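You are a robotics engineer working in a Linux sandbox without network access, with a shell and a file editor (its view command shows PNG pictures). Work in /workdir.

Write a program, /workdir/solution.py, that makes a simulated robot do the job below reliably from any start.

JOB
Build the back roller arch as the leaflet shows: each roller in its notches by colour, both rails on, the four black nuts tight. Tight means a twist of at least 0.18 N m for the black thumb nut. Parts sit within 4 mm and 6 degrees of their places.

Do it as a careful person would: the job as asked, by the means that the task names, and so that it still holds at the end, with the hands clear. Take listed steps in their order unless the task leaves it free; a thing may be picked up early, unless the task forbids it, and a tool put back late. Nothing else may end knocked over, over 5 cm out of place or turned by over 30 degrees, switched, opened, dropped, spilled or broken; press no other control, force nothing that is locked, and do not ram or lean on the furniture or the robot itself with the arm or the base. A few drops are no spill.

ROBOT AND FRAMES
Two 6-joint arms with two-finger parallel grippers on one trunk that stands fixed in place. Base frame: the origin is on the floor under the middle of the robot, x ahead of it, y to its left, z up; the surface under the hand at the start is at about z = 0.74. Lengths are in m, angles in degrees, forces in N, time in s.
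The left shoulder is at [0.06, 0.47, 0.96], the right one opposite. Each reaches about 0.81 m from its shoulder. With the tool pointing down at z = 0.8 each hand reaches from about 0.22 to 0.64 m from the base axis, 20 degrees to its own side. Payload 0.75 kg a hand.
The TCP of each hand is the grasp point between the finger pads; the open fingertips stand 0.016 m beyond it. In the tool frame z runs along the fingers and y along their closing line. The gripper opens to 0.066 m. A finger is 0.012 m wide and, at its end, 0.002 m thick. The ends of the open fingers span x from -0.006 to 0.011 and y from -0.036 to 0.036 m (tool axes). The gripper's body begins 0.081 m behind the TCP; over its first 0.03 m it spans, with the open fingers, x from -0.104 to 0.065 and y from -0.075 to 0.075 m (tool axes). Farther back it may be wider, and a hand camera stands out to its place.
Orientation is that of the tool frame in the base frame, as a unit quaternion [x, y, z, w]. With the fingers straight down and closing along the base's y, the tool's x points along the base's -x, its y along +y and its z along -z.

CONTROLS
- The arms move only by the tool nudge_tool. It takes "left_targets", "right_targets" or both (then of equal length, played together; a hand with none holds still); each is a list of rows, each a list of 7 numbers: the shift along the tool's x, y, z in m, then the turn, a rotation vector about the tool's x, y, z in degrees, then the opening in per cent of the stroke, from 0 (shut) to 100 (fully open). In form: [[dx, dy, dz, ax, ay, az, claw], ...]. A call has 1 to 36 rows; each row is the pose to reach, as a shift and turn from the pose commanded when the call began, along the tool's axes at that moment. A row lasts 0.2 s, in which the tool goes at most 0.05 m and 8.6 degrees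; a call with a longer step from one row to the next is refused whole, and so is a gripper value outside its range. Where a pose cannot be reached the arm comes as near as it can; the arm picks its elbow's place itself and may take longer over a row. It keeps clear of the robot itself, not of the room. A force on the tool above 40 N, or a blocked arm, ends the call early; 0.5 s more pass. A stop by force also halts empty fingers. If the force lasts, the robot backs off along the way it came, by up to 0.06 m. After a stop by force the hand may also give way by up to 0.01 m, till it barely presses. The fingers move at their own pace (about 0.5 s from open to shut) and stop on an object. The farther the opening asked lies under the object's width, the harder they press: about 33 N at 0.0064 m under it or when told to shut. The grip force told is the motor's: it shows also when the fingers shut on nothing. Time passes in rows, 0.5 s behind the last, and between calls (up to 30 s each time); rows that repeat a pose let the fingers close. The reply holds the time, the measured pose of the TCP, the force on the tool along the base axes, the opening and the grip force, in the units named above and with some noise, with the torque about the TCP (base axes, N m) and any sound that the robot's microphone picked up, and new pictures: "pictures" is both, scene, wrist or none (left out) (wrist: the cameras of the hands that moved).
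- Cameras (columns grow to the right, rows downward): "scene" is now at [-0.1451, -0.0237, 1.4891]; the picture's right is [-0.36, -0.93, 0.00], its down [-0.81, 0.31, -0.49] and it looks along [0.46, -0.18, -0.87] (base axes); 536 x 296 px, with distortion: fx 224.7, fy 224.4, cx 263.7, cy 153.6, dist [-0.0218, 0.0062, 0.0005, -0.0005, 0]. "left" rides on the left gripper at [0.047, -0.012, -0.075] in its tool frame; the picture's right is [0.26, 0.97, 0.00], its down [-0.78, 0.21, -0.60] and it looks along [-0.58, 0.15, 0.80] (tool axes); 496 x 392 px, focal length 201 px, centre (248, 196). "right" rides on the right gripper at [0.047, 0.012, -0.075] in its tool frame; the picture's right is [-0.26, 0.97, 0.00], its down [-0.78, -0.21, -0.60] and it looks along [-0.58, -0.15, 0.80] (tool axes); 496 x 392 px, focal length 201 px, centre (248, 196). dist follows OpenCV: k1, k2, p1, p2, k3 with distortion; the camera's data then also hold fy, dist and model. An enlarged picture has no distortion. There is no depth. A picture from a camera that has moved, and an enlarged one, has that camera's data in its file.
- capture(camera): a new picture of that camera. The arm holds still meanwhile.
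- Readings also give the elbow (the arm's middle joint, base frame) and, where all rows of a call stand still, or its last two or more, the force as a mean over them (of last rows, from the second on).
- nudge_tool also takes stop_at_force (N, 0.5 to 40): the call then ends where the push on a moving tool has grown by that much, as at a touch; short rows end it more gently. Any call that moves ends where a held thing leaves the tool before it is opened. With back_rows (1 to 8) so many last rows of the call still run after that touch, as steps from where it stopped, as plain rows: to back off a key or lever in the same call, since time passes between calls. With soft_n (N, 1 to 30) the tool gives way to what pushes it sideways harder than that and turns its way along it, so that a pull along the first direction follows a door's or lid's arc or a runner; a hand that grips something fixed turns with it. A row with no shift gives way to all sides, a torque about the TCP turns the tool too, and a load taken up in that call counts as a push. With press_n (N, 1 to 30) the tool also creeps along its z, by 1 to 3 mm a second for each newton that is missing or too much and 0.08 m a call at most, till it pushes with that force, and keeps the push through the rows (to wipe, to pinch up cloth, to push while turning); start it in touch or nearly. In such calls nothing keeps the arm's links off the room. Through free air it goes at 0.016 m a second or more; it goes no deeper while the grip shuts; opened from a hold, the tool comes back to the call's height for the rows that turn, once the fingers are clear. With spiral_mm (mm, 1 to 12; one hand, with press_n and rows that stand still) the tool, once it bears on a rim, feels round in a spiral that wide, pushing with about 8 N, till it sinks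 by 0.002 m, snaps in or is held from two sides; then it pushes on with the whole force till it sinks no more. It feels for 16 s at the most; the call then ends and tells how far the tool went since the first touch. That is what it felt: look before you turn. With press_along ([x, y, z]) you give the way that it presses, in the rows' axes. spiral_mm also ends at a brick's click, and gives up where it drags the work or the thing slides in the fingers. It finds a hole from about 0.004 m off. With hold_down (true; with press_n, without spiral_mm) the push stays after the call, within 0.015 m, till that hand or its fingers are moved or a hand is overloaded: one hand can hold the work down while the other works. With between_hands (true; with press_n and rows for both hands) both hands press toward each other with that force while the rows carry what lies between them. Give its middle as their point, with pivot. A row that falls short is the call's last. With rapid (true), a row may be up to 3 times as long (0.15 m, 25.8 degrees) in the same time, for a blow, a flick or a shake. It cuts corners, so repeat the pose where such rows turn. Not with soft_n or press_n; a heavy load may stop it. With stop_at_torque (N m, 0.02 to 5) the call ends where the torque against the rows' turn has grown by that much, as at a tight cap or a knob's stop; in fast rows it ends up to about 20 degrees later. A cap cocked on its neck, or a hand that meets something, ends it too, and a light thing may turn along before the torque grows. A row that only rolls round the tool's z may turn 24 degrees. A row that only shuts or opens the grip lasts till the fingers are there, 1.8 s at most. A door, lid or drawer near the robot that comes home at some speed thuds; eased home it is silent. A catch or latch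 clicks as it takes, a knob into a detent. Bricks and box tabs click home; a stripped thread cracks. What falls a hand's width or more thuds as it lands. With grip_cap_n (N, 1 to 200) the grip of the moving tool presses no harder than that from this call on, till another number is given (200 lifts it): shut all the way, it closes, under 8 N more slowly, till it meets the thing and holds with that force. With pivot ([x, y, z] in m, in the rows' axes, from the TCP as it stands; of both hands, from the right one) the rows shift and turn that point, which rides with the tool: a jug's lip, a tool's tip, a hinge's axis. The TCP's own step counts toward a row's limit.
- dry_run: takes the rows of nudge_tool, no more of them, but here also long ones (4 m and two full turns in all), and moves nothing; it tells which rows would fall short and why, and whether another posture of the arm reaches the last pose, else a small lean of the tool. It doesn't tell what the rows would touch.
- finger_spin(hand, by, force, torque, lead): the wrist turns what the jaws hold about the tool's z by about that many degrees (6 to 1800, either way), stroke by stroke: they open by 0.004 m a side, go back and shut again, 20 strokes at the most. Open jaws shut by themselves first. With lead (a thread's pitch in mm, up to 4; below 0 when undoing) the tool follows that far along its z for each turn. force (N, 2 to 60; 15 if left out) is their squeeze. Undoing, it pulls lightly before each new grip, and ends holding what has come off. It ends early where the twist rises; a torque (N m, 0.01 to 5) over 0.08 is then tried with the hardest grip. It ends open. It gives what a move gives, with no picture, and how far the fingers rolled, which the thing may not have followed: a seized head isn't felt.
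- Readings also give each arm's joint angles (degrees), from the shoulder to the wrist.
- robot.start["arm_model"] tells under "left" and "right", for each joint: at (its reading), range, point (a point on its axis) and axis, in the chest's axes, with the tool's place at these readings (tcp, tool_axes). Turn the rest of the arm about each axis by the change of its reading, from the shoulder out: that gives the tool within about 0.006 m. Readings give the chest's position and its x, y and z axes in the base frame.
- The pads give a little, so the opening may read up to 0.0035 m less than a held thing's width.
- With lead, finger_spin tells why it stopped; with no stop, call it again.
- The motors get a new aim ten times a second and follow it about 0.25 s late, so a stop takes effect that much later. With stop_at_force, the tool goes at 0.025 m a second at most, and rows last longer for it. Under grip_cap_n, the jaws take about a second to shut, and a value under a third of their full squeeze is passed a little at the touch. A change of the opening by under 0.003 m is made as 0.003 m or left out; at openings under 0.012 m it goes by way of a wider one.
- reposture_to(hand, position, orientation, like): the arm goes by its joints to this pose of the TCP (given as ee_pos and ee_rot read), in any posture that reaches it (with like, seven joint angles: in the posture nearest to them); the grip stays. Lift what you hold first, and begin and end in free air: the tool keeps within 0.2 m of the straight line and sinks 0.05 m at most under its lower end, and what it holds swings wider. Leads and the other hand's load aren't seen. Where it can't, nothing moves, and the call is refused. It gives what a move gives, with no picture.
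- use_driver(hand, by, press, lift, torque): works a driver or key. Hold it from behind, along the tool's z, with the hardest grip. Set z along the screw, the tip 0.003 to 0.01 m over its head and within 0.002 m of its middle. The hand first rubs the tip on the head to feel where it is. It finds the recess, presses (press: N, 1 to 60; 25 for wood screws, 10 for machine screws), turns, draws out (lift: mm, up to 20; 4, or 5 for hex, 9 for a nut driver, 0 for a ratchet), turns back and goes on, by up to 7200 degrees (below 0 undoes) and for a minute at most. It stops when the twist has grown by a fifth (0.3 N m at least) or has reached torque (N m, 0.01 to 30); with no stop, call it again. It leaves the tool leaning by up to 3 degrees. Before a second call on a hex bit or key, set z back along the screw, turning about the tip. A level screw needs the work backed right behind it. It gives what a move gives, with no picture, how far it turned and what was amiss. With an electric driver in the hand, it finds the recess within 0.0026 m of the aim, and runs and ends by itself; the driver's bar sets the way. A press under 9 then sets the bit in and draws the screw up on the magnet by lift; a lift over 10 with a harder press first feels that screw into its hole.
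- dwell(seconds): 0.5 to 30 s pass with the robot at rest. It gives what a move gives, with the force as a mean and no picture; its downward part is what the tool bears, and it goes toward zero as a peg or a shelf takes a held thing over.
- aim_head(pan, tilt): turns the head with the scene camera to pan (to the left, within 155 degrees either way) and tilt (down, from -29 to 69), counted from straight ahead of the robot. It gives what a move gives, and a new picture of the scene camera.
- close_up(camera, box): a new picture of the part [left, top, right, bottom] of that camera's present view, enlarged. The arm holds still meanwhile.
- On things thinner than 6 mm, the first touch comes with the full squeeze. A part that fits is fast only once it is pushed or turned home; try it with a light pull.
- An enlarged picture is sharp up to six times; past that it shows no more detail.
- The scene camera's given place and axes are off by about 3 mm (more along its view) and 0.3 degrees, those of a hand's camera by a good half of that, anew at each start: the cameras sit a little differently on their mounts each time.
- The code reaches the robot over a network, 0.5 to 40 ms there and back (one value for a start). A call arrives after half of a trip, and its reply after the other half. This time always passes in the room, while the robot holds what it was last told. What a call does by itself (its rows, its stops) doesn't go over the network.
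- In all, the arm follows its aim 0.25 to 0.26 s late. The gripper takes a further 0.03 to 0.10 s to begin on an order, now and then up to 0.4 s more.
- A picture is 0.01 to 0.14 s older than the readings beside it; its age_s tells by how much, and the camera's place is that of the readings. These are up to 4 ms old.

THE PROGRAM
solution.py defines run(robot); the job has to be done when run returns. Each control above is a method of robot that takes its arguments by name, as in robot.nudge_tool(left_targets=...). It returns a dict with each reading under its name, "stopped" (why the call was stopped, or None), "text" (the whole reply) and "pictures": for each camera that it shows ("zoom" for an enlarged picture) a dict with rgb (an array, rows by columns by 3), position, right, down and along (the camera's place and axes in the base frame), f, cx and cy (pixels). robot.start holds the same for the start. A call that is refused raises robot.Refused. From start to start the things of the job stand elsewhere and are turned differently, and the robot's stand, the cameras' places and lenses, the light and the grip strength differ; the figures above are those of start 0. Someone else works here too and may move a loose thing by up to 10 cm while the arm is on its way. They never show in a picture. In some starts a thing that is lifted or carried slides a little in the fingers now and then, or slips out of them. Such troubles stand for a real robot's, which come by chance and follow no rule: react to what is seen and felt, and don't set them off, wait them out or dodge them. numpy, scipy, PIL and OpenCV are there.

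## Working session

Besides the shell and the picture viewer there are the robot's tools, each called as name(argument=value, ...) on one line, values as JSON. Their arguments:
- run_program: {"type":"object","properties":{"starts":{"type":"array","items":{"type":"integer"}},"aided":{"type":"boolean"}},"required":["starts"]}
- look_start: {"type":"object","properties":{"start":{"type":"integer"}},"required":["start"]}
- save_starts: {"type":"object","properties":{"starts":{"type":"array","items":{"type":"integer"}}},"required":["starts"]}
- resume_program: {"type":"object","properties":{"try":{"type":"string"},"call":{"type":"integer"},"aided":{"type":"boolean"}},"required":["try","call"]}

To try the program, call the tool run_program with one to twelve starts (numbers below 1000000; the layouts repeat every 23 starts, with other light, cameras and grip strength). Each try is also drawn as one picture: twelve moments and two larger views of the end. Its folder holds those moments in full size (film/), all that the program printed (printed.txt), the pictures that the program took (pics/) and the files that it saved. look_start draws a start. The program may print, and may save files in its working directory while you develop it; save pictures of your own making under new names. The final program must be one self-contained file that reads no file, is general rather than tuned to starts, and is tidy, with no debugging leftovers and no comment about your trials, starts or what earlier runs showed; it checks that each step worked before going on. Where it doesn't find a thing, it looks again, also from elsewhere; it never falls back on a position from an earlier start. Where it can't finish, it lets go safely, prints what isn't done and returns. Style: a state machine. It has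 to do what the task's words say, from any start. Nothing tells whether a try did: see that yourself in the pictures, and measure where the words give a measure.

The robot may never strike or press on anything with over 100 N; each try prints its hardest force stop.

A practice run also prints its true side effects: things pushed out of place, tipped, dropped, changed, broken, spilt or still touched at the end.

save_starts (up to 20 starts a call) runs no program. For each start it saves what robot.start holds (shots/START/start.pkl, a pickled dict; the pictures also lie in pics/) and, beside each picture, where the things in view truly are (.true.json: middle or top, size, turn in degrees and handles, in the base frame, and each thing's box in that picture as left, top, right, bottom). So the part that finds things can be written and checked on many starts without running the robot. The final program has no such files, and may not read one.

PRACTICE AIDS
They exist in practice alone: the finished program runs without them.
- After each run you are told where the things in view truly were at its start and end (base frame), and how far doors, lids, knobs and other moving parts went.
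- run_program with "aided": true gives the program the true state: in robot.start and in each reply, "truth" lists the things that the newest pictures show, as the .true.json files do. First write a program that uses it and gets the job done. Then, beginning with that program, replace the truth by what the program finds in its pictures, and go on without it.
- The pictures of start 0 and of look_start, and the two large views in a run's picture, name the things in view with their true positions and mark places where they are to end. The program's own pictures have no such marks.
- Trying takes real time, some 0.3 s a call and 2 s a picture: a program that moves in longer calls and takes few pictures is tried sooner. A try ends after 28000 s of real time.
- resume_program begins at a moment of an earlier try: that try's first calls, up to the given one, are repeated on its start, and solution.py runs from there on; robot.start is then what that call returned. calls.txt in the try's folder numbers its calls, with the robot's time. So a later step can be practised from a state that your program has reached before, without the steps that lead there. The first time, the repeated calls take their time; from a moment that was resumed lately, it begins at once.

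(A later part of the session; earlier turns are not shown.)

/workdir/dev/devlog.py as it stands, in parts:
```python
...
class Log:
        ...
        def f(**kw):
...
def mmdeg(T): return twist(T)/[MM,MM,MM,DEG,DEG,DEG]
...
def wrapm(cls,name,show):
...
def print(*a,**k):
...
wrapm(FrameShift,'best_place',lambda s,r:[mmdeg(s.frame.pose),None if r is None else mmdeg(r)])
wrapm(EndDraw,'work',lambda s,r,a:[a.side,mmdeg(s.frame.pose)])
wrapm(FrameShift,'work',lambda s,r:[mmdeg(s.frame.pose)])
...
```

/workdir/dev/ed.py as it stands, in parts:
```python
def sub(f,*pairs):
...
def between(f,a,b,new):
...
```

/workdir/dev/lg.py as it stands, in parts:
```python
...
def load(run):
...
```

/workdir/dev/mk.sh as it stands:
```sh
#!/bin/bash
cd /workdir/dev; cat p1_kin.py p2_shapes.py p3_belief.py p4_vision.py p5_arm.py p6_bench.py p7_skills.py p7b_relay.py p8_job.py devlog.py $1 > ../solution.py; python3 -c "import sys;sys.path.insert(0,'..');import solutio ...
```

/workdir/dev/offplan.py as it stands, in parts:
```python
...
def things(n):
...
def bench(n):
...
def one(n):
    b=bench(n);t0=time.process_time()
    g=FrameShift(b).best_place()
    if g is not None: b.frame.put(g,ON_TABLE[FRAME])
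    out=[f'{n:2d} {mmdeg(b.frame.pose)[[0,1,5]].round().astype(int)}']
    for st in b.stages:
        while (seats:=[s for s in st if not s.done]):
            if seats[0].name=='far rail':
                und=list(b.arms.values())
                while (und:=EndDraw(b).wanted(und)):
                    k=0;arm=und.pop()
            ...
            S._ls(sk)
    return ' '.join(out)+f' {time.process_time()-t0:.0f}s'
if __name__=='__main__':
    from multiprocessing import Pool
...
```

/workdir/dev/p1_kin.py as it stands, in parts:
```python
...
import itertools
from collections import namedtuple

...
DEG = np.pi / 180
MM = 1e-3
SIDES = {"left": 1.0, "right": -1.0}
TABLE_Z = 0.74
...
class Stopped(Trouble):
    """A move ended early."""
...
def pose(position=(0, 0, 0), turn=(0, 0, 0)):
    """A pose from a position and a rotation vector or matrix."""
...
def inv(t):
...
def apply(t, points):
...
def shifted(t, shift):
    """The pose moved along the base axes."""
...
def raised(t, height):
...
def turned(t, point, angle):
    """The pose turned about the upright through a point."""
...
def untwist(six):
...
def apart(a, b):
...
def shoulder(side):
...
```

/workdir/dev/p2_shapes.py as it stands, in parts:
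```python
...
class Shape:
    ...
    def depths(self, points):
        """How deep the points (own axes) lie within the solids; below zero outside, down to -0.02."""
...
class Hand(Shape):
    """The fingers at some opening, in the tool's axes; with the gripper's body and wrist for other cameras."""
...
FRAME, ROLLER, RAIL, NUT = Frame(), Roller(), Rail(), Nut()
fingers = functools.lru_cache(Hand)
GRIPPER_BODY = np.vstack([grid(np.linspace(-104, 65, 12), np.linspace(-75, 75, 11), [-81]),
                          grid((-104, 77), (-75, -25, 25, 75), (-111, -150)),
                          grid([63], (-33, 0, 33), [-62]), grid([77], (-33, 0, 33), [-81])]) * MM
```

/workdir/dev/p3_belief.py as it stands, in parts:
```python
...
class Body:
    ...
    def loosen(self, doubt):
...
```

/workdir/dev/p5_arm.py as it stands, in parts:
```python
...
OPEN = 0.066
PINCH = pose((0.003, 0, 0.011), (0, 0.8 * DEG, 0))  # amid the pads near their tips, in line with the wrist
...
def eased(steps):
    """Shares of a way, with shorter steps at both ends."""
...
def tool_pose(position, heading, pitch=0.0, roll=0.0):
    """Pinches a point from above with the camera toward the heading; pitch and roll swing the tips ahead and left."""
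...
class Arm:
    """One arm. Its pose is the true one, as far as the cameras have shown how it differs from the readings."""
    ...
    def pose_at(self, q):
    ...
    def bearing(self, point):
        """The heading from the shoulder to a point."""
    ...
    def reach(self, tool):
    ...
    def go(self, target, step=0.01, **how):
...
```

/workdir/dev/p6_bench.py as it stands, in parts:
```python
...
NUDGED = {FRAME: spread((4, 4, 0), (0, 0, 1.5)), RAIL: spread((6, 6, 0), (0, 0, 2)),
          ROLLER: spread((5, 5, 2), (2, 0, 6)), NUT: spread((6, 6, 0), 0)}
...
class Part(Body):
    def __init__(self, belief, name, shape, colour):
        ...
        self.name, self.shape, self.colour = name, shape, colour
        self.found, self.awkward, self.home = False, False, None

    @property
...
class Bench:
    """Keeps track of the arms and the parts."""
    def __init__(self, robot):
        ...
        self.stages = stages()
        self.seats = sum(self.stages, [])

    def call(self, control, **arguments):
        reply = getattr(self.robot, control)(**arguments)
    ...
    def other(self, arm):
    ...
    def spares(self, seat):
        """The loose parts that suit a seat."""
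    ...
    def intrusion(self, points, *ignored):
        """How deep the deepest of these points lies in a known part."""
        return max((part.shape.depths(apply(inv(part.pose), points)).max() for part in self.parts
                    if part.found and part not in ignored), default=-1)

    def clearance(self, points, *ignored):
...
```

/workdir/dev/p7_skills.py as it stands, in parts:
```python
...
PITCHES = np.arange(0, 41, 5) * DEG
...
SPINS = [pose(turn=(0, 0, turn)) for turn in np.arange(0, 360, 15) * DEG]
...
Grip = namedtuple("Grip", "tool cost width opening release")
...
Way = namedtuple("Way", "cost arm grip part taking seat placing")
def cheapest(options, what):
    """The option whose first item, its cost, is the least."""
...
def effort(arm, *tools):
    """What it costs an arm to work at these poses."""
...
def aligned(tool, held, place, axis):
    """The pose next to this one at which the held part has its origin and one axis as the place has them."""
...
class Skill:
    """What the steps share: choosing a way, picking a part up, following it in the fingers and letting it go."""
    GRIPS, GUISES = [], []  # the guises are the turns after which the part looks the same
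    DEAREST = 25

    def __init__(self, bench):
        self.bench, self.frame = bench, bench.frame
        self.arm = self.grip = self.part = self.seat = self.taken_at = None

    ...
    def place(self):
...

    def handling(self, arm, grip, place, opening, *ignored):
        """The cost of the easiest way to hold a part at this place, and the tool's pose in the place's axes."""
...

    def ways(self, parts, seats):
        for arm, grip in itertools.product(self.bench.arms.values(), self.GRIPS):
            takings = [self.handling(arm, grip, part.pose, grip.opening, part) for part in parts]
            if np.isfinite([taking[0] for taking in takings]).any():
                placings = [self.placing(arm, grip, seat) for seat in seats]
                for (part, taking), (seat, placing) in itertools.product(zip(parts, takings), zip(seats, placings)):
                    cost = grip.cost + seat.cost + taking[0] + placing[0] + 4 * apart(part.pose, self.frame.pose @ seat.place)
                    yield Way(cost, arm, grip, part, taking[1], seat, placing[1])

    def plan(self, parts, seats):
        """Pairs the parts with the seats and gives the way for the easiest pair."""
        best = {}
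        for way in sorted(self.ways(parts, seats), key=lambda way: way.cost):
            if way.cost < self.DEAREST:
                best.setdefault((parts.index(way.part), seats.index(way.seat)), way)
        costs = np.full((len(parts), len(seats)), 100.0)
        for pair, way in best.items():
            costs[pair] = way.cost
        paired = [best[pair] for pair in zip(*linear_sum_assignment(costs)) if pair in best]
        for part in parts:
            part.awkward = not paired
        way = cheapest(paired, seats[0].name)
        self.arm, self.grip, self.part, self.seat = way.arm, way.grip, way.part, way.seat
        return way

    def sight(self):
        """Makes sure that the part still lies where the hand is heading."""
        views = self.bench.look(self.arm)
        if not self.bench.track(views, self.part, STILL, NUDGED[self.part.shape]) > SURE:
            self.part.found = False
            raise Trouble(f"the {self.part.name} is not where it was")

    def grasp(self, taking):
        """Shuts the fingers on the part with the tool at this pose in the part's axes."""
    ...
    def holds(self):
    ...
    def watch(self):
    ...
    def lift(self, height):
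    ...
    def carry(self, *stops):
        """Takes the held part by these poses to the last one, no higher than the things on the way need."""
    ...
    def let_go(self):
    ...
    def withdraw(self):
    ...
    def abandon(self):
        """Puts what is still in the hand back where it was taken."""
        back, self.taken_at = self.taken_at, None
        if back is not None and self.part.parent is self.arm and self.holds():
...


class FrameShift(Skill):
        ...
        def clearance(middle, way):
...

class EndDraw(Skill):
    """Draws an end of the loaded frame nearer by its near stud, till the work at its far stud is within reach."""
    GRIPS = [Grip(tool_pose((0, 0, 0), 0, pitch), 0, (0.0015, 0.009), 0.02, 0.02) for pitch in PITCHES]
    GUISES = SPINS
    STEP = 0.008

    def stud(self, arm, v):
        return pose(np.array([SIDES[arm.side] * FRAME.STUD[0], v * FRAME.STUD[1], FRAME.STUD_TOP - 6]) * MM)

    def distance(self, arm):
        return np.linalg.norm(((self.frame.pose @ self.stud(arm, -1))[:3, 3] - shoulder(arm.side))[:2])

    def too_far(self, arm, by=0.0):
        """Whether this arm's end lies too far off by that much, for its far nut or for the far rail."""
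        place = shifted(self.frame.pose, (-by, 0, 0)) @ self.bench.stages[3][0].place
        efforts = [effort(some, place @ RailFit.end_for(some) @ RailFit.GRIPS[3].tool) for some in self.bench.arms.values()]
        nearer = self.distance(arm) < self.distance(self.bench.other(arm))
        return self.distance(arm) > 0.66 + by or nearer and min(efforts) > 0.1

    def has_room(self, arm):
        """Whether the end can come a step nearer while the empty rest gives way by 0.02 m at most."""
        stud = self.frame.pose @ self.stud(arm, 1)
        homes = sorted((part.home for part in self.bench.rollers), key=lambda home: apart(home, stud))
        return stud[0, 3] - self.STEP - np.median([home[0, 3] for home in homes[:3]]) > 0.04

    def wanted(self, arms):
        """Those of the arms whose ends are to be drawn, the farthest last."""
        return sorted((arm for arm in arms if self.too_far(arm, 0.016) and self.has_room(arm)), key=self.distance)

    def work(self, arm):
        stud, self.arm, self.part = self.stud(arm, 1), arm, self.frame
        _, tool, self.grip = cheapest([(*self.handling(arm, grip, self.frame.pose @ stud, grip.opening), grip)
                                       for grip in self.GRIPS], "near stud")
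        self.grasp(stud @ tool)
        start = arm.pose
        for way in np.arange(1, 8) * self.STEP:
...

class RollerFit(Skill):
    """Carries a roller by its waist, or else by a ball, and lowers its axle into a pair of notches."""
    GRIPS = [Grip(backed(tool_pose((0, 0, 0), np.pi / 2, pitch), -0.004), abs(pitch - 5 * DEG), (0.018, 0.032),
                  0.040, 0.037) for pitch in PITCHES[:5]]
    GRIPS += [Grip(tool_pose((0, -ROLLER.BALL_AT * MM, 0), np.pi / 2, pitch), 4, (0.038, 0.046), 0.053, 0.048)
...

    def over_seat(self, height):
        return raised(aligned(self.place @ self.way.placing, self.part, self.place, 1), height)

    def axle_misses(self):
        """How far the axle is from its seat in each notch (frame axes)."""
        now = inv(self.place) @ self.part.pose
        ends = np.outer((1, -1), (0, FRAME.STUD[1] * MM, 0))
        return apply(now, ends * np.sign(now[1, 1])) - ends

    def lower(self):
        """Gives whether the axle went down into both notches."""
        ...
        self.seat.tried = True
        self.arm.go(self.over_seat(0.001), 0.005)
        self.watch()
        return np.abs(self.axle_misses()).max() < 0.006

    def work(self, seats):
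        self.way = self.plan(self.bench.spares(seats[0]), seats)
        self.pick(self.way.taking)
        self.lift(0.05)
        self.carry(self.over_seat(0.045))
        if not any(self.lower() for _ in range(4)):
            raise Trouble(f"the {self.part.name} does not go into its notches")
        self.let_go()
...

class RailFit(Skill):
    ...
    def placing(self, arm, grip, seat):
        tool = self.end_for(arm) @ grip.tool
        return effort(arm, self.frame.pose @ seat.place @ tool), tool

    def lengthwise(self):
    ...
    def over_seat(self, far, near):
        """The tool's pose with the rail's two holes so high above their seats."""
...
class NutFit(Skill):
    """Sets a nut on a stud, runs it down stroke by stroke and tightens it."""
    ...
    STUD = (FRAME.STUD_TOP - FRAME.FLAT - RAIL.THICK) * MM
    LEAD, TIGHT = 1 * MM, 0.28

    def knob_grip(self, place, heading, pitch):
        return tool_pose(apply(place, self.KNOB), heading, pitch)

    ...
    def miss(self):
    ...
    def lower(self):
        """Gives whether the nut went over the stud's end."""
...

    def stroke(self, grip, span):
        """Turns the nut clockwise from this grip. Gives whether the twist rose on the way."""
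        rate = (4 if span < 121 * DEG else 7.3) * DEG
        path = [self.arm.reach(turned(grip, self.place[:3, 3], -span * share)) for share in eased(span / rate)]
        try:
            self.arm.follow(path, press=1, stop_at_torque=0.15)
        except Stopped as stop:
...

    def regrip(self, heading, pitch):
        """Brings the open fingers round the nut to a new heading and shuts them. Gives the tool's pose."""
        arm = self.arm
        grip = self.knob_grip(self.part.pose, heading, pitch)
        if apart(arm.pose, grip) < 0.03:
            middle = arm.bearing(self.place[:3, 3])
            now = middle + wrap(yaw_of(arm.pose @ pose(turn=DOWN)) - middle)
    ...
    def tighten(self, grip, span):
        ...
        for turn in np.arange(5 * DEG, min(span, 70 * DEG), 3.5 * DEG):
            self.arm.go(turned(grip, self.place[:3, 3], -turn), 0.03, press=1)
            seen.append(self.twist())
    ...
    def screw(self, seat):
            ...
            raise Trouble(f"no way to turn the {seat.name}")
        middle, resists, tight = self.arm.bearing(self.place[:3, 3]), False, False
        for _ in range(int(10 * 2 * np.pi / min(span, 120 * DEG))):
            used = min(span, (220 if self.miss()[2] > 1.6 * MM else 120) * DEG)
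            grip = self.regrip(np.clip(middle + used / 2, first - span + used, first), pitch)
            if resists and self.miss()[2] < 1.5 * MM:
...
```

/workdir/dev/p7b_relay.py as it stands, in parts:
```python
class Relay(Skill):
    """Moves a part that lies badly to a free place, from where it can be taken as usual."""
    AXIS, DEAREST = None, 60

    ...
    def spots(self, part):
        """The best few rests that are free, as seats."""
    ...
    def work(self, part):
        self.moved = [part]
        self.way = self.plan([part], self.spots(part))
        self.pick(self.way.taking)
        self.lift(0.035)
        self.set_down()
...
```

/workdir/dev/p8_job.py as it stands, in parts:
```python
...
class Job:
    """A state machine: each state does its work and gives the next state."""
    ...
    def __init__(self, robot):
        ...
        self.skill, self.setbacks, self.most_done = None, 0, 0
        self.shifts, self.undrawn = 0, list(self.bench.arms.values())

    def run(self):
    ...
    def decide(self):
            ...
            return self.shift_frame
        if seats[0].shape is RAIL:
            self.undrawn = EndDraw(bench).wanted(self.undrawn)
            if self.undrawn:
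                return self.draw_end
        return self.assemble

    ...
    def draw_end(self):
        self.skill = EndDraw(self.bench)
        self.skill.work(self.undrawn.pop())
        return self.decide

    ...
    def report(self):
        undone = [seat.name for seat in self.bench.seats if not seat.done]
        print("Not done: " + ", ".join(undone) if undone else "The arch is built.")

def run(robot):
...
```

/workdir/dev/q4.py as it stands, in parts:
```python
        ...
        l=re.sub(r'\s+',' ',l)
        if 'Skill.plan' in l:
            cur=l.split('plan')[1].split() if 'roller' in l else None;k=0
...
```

View /workdir/v/a.png

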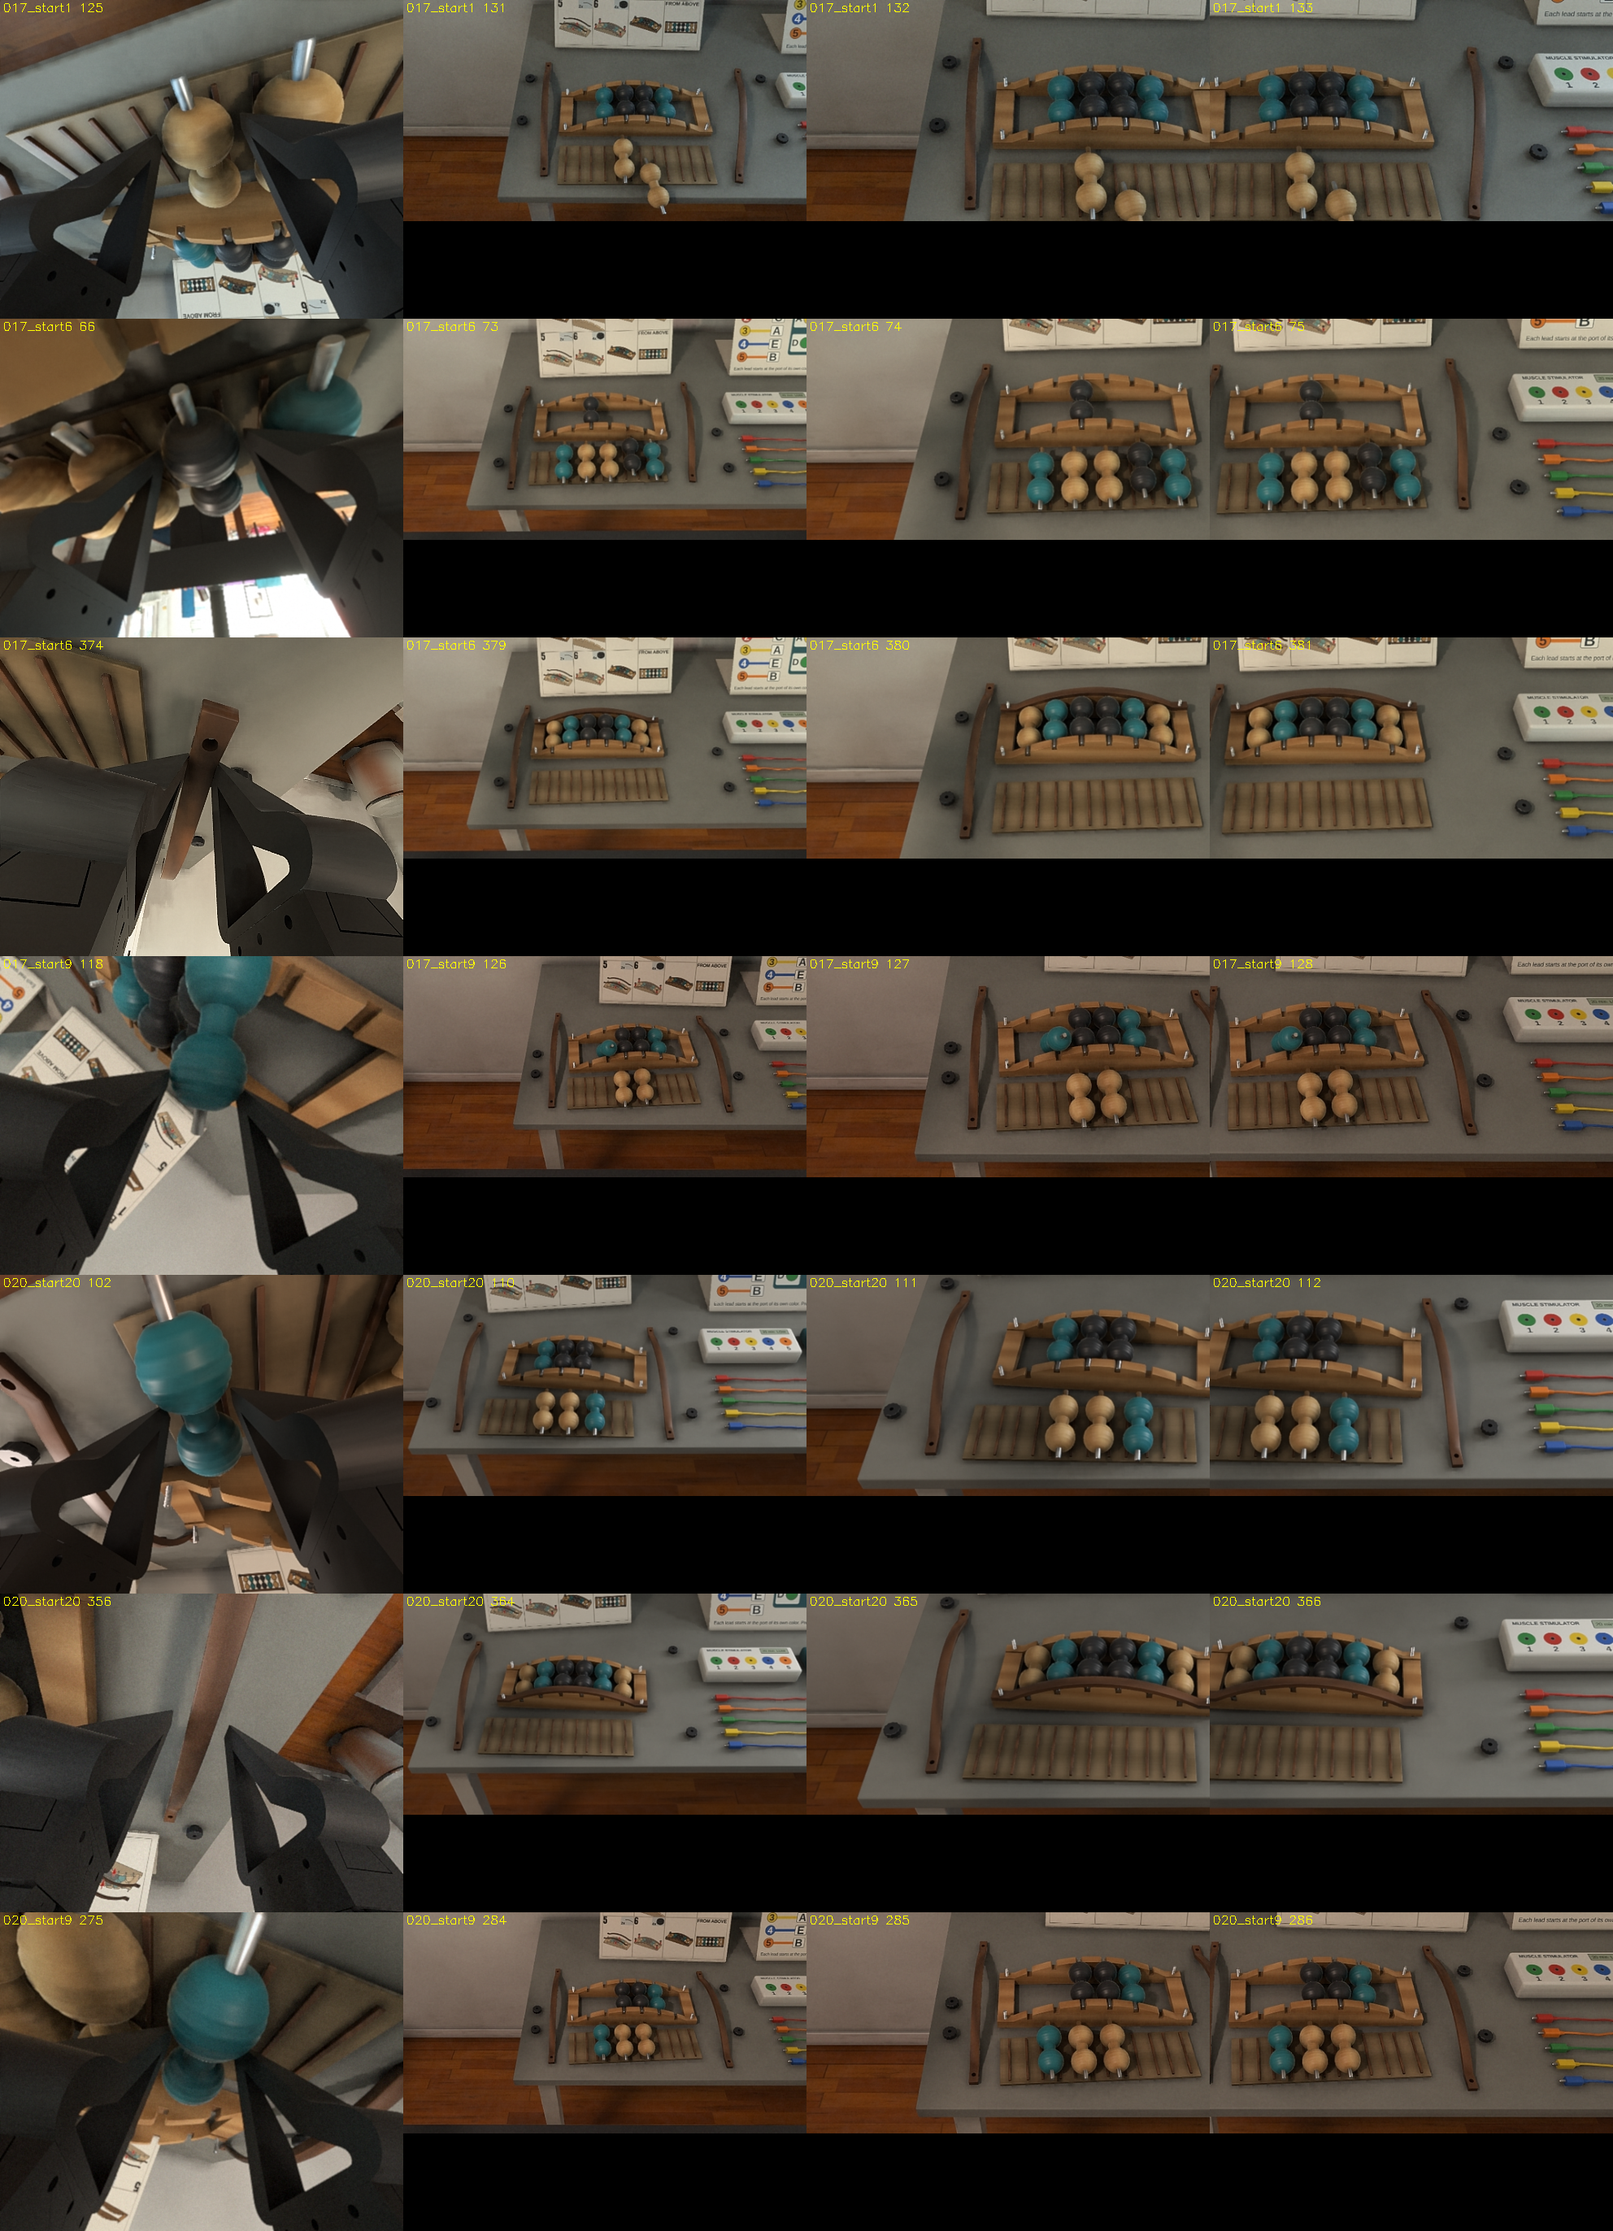

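```bash
cd /workdir/dev; mkdir -p old/v020; cp p*.py devlog.py old/v020/; cat > edit4.py <<'E'
from ed import *
sub('p1_kin.py','from collections import namedtuple','from collections import Counter, namedtuple')
sub('p6_bench.py',
'''        self.seats = sum(self.stages, [])
''','''        self.seats = sum(self.stages, [])
        self.failures = Counter()  # how often an arm and a grip have failed with a part or at a seat
''',
'''        """How deep the deepest of these points lies in a known part."""
        return max((part.shape.depths(apply(inv(part.pose), points)).max() for part in self.parts
                    if part.found and part not in ignored), default=-1)
''','''        """How deep the deepest of these points lies in a known part that no hand holds."""
        return max((part.shape.depths(apply(inv(part.pose), points)).max() for part in self.parts
                    if part.found and part not in ignored and not isinstance(part.parent, Arm)), default=-1)
''',
'''        self.found, self.awkward, self.home = False, False, None
''','''        self.found, self.home = False, None
        self.awkward, self.relays = False, 0
''')
between('p7_skills.py','    def ways(self, parts, seats):','    def sight(self):','''    def ways(self, parts, seats):
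        """All ways that cost little more than the seat would from the best place to take the part."""
        ways, floors, failures = [], {}, self.bench.failures
        for arm, grip in itertools.product(self.bench.arms.values(), self.GRIPS):
            takings = [self.handling(arm, grip, part.pose, grip.opening, part) for part in parts]
            for seat in seats:
                cost, placing = self.placing(arm, grip, seat)
                cost += grip.cost + seat.cost + failures[seat.name, arm, id(grip)]
                floors[seat] = min(floors.get(seat, np.inf), cost)
                ways += [Way(cost + more + failures[part, arm, id(grip)] + 4 * apart(part.pose, self.frame.pose @ seat.place),
                             arm, grip, part, taking, seat, placing) for part, (more, taking) in zip(parts, takings)]
        return [way for way in ways if way.cost < floors[way.seat] + self.DETOUR + 10 * way.part.relays]

    def plan(self, parts, seats):
        """Pairs the parts with the seats and gives the way for the easiest pair."""
        best = {}
        for way in sorted(self.ways(parts, seats), key=lambda way: way.cost):
            if way.cost < self.DEAREST:
                best.setdefault((parts.index(way.part), seats.index(way.seat)), way)
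        costs = np.full((len(parts), len(seats)), 100.0)
        for pair, way in best.items():
            costs[pair] = way.cost
        paired = [best[pair] for pair in zip(*linear_sum_assignment(costs)) if pair in best]
        for part in parts:
            part.awkward = not paired
        self.way = way = cheapest(paired, "next place")
        self.arm, self.grip, self.part, self.seat = way.arm, way.grip, way.part, way.seat
        return way

''')
sub('p7_skills.py',
'''    DEAREST = 25

''','''    DETOUR, DEAREST = 6, 25

''',
'''self.arm = self.grip = self.part = self.seat = self.taken_at = None''','''self.way = self.arm = self.grip = self.part = self.seat = self.taken_at = None''',
'''        """Puts what is still in the hand back where it was taken."""
''','''        """Notes that this way has failed, and puts what is still in the hand back where it was taken."""
        if self.way:
            self.bench.failures.update((what, self.arm, id(self.grip)) for what in (self.part, self.seat.name))
''',
'''0.040, 0.037) for pitch in PITCHES[:5]]''','''0.040, 0.037) for pitch in PITCHES[:4]]''',
'''        return raised(aligned(self.place @ self.way.placing, self.part, self.place, 1), height)

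''','''        return raised(aligned(self.place @ self.way.placing, self.part, self.place, 1), height)

    def reconsider(self):
        """Chooses the hand's lean at the seat anew for the way the roller has come to sit in the fingers."""
        tool = self.grip.tool @ inv(self.place @ self.way.placing) @ self.over_seat(0)
        _, placing = cheapest([self.placing(self.arm, self.grip._replace(tool=tool), self.seat)], self.seat.name)
        self.way = self.way._replace(placing=placing)

''',
'''        self.arm.go(self.over_seat(0.001), 0.005)
        self.watch()
        return np.abs(self.axle_misses()).max() < 0.006
''','''        for height in (0.005, 0.006, 0.008):
            self.arm.go(self.over_seat(0.001), 0.005)
            self.watch()
            if (np.abs(self.axle_misses()) < (0.003, 0.004, height)).all():
                return True
        return False
''',
'''        self.way = self.plan(self.bench.spares(seats[0]), seats)
        self.pick(self.way.taking)
        self.lift(0.05)
        self.carry(self.over_seat(0.045))
        if not any(self.lower() for _ in range(4)):
''','''        self.pick(self.plan(self.bench.spares(seats[0]), seats).taking)
        self.lift(0.05)
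        self.reconsider()
        self.carry(self.over_seat(0.045))
        if not any(self.lower() for _ in range(3)):
''',
'''        return effort(arm, self.frame.pose @ seat.place @ tool), tool
''','''        return 3 * effort(arm, self.frame.pose @ seat.place @ tool), tool
''',
'''    LEAD, TIGHT = 1 * MM, 0.28

''','''    LEAD, TIGHT = 1 * MM, 0.28
    bias = np.zeros(3)  # how far off the stud the hand turns, against the frame's creeping

''',
'''        path = [self.arm.reach(turned(grip, self.place[:3, 3], -span * share)) for share in eased(span / rate)]
''','''        path = [self.arm.reach(self.screwed(grip, span * share)) for share in eased(span / rate)]
''',
'''    def stroke(self, grip, span):
''','''    def screwed(self, grip, turn):
        return turned(grip, self.place[:3, 3] + self.bias, -turn)

    def stroke(self, grip, span):
''',
'''    def regrip(self, heading, pitch):
''','''    def regrip(self, heading, pitch, anchor):
''',
'''        grip = self.knob_grip(self.part.pose, heading, pitch)
        arm.settle(grip, 1 * MM, 4)
''','''        self.bias = np.clip(0.3 * (anchor - self.place[:3, 3]), -1.5 * MM, 1.5 * MM) * (1, 1, 0)
        grip = shifted(self.knob_grip(self.part.pose, heading, pitch), self.bias)
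        arm.settle(grip, 1 * MM, 4)
''',
'''            self.arm.go(turned(grip, self.place[:3, 3], -turn), 0.03, press=1)''','''            self.arm.go(self.screwed(grip, turn), 0.03, press=1)''',
'''        middle, resists, tight = self.arm.bearing(self.place[:3, 3]), False, False
''','''        anchor, resists, tight = self.place[:3, 3], False, False
        middle = self.arm.bearing(anchor)
''',
'''first - span + used, first), pitch)''','''first - span + used, first), pitch, anchor)''',
)
between('p7_skills.py','class EndDraw(Skill):','class RollerFit(Skill):','''class EndDraw(Skill):
    """Draws an end of the loaded frame nearer by its near stud, for the work at its far stud."""
    GRIPS = [Grip(tool_pose((0, 0, 0), 0, pitch), 0, (0.0015, 0.009), 0.02, 0.02) for pitch in PITCHES]
    GUISES = SPINS
    EASY_REACH = 0.59
    LIMIT = 0.042  # from the stud to where the rollers lay; the empty rest has then given way by 0.016

    def stud(self, arm, v):
        return pose(np.array([SIDES[arm.side] * FRAME.STUD[0], v * FRAME.STUD[1], FRAME.STUD_TOP - 6]) * MM)

    def wanted(self, arm):
        """How far this arm's end is to come."""
        far, near = (self.frame.pose @ self.stud(arm, v) for v in (-1, 1))
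        excess = np.linalg.norm((far[:3, 3] - shoulder(arm.side))[:2]) - self.EASY_REACH
        homes = sorted((part.home for part in self.bench.rollers), key=lambda home: apart(home, near))
        room = near[0, 3] - np.median([home[0, 3] for home in homes[:3]]) - self.LIMIT
        return min(1.3 * excess, room, 0.06)

    def work(self):
        self.arm = arm = max(self.bench.arms.values(), key=self.wanted)
        stud, self.part = self.stud(arm, 1), self.frame
        _, tool, self.grip = cheapest([(*self.handling(arm, grip, self.frame.pose @ stud, grip.opening), grip)
                                       for grip in self.GRIPS], "near stud")
        self.grasp(stud @ tool)
        start, other_end = arm.pose, apply(self.frame.pose, (-stud[0, 3], 0, 0))
        arm.go(shifted(start, self.wanted(arm) * self.frame.pose[:3, 1]), 0.003)
        self.let_go()
        way = (arm.pose - start)[:3, 3] @ self.frame.pose[:3, 1]
        self.frame.mean = turned(self.frame.pose, other_end, way / (2 * stud[0, 3]))
        self.frame.loosen(NUDGED[FRAME])
        self.withdraw()
        self.sight()


''')
sub('p7b_relay.py','    AXIS, DEAREST = None, 60','    AXIS, DETOUR, DEAREST = None, 60, 60',
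'''        self.way = self.plan([part], self.spots(part))
        self.pick(self.way.taking)
''','''        self.pick(self.plan([part], self.spots(part)).taking)
''',
'''        self.moved = [part]
''','''        self.moved, part.relays = [part], part.relays + 1
''')
sub('p8_job.py',
'''        self.shifts, self.undrawn = 0, list(self.bench.arms.values())
''','''        self.shifts = self.draws = 0
''',
'''        if seats[0].shape is RAIL:
            self.undrawn = EndDraw(bench).wanted(self.undrawn)
            if self.undrawn:
                return self.draw_end
''','''        if seats[0].shape is RAIL and self.draws < 4 and max(map(EndDraw(bench).wanted, bench.arms.values())) > 0.012:
            return self.draw_end
''',
'''        self.skill = EndDraw(self.bench)
        self.skill.work(self.undrawn.pop())
''','''        self.draws += 1
        self.skill = EndDraw(self.bench)
        self.skill.work()
''')
sub('devlog.py',"wrapm(EndDraw,'work',lambda s,r,a:[a.side,mmdeg(s.frame.pose)])","wrapm(EndDraw,'work',lambda s,r:[s.arm.side,mmdeg(s.frame.pose),[round(s.wanted(a)*1000) for a in s.bench.arms.values()]])")
E
python3 edit4.py && ./mk.sh
cat > mock.py <<'E'
"""kinematic mock: perfect vision and following; random joint offsets"""
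import sys,traceback
from offplan import *
class Lg: n=0;t=0;notes=[('track',0,'',1.,np.zeros(6),'')]
S.LOG=Lg
OUT=[];CUR={}
def dbg(*a):
    if a[0] in('Skill.plan',):
        nm=''.join(x[0] for x in a[1].split()[:-1])+a[1].split()[-1][:2]
        sk=type(CUR['job'].skill).__name__
        if 'Relay' in sk: OUT.append(f'RELAY:{nm}{a[2][0].upper()}{a[4]:.0f}({a[8]},{a[9]})')
        elif a[4]>(12 if 'near rail' in a[1] else 3.6) : OUT.append(f'{nm}{a[2][0].upper()}{a[4]:.0f}g{a[6]}({a[8]},{a[9]}{","+str(a[10]) if a[10] else ""})')
    elif a[0]=='EndDraw.work': OUT.append(f'D{a[1][0]}{a[2][0]:.0f}/{a[2][5]:.0f}')
    elif a[0]=='stroke' and a[4]<110: OUT.append(f'span{a[4]:.0f}')
S.dbg=S.say=dbg
def pr(*a,**k):
    if 'Trouble' in a[0]:
        tb=traceback.extract_tb(a[1].__traceback__);OUT.append('T['+'>'.join(f.name for f in tb if f.name not in('g','run','assemble','work'))+']')
    else: OUT.append(a[0][:40])
S.print=pr
def check(arm,path):
    b=arm.bench;worst=(1,'')
    for q in path:
        t=arm.pose_at(q)
        c=b.clearance(apply(t,GRIPPER_BODY))
        if c<worst[0]: worst=(c,'body')
        pts=apply(t,np.vstack([GRIPPER_BODY,fingers(round(arm.claw or arm.gap,3)).probes[::5]]))
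        c=-b.intrusion(pts[len(GRIPPER_BODY):],getattr(CUR['job'].skill,'part',None))+.004
        if c<worst[0]: worst=(c,'finger')
        for p in b.parts[1:]:
            if p.parent is arm: pts=np.vstack([pts,apply(t@p.mean,p.shape.corners)])
        o=b.other(arm);c=-Hand(OPEN,True).depths(apply(inv(o.pose),pts)).max()-.005
        if c<worst[0]: worst=(c,'other')
        near=(np.abs(pts[:,1]-CUR['yc'])<.2)
        if near.any():
            c=(CUR['lx']+(pts[near,2]-TABLE_Z)*.25-pts[near,0]).min()
            if c<worst[0]: worst=(c,'leaflet')
    if worst[0]<0: OUT.append(f'!{worst[1]}{worst[0]*1000:.0f}@'+'>'.join(f.name for f in traceback.extract_stack()[-6:-2] if f.name not in('g','run','assemble','work')))
def follow(arm,path,press=0.,**o):
    check(arm,path[::2] if 'stop_at_torque' not in o else path[::6])
    q0=np.array([arm.q]+list(path))
    if np.abs(np.diff(q0,axis=0)).max()>25*DEG: OUT.append('!jump')
    arm.q=path[-1]
    if 'stop_at_torque' in o and CUR['job'].skill.miss()[2]<.0005: raise Stopped('torque')
Arm.follow=follow
def settle(arm,target,*a): arm.q=arm.reach(target)
Arm.settle=settle
def set_claw(arm,opening,*a,**k):
    arm.claw=float(np.clip(opening,0,OPEN));arm.gap=arm.claw or np.mean(CUR['job'].skill.grip.width)
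Arm.set_claw=set_claw
Bench.track=lambda *a:.8
Bench.hand_view=lambda *a:None
Bench.review=lambda *a:None
Bench.aim_head=Bench.scene_view=lambda *a:None
NutFit.twist=lambda s:.4
_pick=Skill.pick
def pick(s,t):
    _pick(s,t)
    if s.part.shape is not FRAME: s.part.mean=PINCH@untwist(CUR['rng'].normal(size=6)*[.001,0,.001,0,.03,0])@inv(PINCH)@s.part.mean
Skill.pick=pick
def one(seed,tweak=None):
    n=seed%23;OUT.clear();b=bench(n);rng=CUR['rng']=np.random.default_rng(seed)
    for a in b.arms.values(): a.mean[:6]=rng.normal(size=6)*np.array([.5,.5,.7,2.5,2,2.5])*DEG
    CUR['yc']=b.frame.pose[1,3];CUR['lx']=LEAF[n]
    j=Job.__new__(Job);S_B=S.Bench;S.Bench=lambda r:b;j.__init__(b.robot);S.Bench=S_B;b.robot.Refused=ZeroDivisionError;CUR['job']=j
    if tweak: tweak(b,rng)
    t0=time.process_time()
    try: j.run()
    except Exception: OUT.append(traceback.format_exc()[-400:])
    return f'{seed} '+' '.join(OUT).replace('The arch is built.','OK')+f' {time.process_time()-t0:.0f}s'
LEAF={n:[t for t in things(n) if 'rest' in t['name']][0]['centre'][0]+.39 for n in range(23)}
if __name__=='__main__':
    from multiprocessing import Pool
    for l in Pool(2).imap(one,eval(sys.argv[1])): _=sys.stdout.write(l+'\n')
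E
python3 - <<'E'
import json,glob
for n in (0,9,20):
    print({t['name'] for f in glob.glob(f'/workdir/shots/{n}/pics/*.true.json') for t in json.load(open(f))['things']})
E
time timeout 550 python3 mock.py "[9,19]"
```

```text
{'black roller', 'green plug', 'yellow plug', 'beige roller', 'black thumb nut', 'ribbed roller rest', 'roller frame', 'curved keeper rail', 'teal roller'}
{'black roller', 'yellow plug', 'blue plug', 'beige roller', 'black thumb nut', 'ribbed roller rest', 'roller frame', 'curved keeper rail', 'teal roller'}
{'black roller', 'yellow plug', 'blue plug', 'beige roller', 'black thumb nut', 'ribbed roller rest', 'roller frame', 'curved keeper rail', 'teal roller'}
9 lbroR6g3(17,17) ltroL5g3(17,44) Dr556/88 Dl540/94 flnuL4g5(26,26,60) span80 OK 18s
19 Dr534/82 Dl515/89 T[start>plan>cheapest] RELAY:nuL10(41,41) OK 22s
real	0m23.788s
user	0m40.518s
sys	0m0.822s
```

```bash
cd /workdir/dev; time timeout 575 python3 mock.py "range(46)" | cut -c1-260
```

```text
0 Dl485/97 OK 19s
1 Dl483/98 OK 18s
2 Dl534/100 fraL7g5(31,31) flnuL6g7(36,36,100) span90 OK 18s
3 Dl519/96 Dr504/91 OK 19s
4 Dl486/97 OK 18s
5 Dr522/80 Dl505/86 T[start>plan>cheapest] T[start>plan>cheapest] T[start>plan>cheapest] T[start>plan>cheapest] T[start>plan>cheapest] T[start>plan>cheapest] T[start>plan>cheapest] T[start>plan>cheapest] T[start>plan>cheapest] Not done: near right nut 20s
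6 Dl514/96 Dr505/93 OK 17s
7 Dl513/98 T[start>plan>cheapest] RELAY:nuR8(41,41) OK 21s
8 Dl520/113 Dr505/107 OK 19s
9 lbroR6g3(17,17) ltroL5g3(17,44) Dr556/88 Dl540/94 flnuL4g5(26,26,60) span80 OK 17s
10 Dl512/93 OK 19s
11 Dl479/99 flnuL5g7(36,36,120) OK 18s
12 Dl503/103 OK 18s
13 Dl515/93 Dr506/90 OK 19s
14 Dl515/98 Dr504/94 T[start>plan>cheapest] RELAY:nuL8(41,41) OK 23s
15 Dl517/96 Dr505/92 OK 18s
16 Dl509/92 OK 18s
17 rbroR7g5(16,38) Dl550/94 Dr534/89 frnuR5g8(41,41,100) span80 OK 17s
18 Dl517/90 Dr504/86 OK 20s
19 Dr534/82 Dl515/89 T[start>plan>cheapest] RELAY:nuL10(41,41) OK 22s
20 Dr529/83 Dl520/86 frnuR4g7(36,36,120) T[start>plan>cheapest] RELAY:nuL9(41,41) OK 22s
21 Dl489/100 fraR4g0(6,6) OK 19s
22 Dl490/97 OK 17s
23 Dl485/97 OK 17s
24 Dl483/98 OK 16s
25 Dl534/100 fraL7g5(31,31) flnuL6g7(36,36,100) span90 OK 16s
26 Dl519/96 Dr504/91 OK 18s
27 Dl486/97 span100 OK 18s
28 Dr522/80 Dl505/86 T[start>plan>cheapest] T[start>plan>cheapest] T[start>plan>cheapest] T[start>plan>cheapest] T[start>plan>cheapest] T[start>plan>cheapest] T[start>plan>cheapest] T[start>plan>cheapest] T[start>plan>cheapest] Not done: near right nut 19s
29 Dl514/96 Dr505/93 OK 19s
30 Dl513/98 T[start>plan>cheapest] RELAY:nuR8(41,41) OK 23s
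31 Dl520/113 Dr505/107 OK 20s
32 lbroR6g3(17,17) ltroL5g3(17,44) Dr556/88 Dl540/94 flnuL4g5(26,26,60) span80 OK 18s
33 Dl512/93 OK 18s
34 Dl479/99 T[start>plan>cheapest] RELAY:nuL8(41,41) OK 23s
35 Dl503/103 OK 18s
36 Dl515/93 Dr506/90 OK 19s
37 Dl515/98 Dr504/94 T[start>plan>cheapest] RELAY:nuL8(41,41) OK 23s
38 Dl517/96 Dr505/92 OK 19s
39 Dl509/92 OK 19s
40 rbroR7g3(17,44) Dl550/94 Dr534/89 frnuR6g7(36,36,110) span100 OK 17s
41 Dl517/90 Dr504/86 OK 19s
42 Dr534/82 Dl515/89 T[start>plan>cheapest] RELAY:nuL11(41,41) OK 21s
43 Dr529/83 Dl520/86 T[start>plan>cheapest] RELAY:nuL9(41,41) T[start>stroke>reach] OK 22s
44 Dl489/100 fraR4g0(6,6) OK 18s
45 Dl490/97 OK 18s
real	7m32.594s
user	14m20.908s
sys	0m15.827s
```

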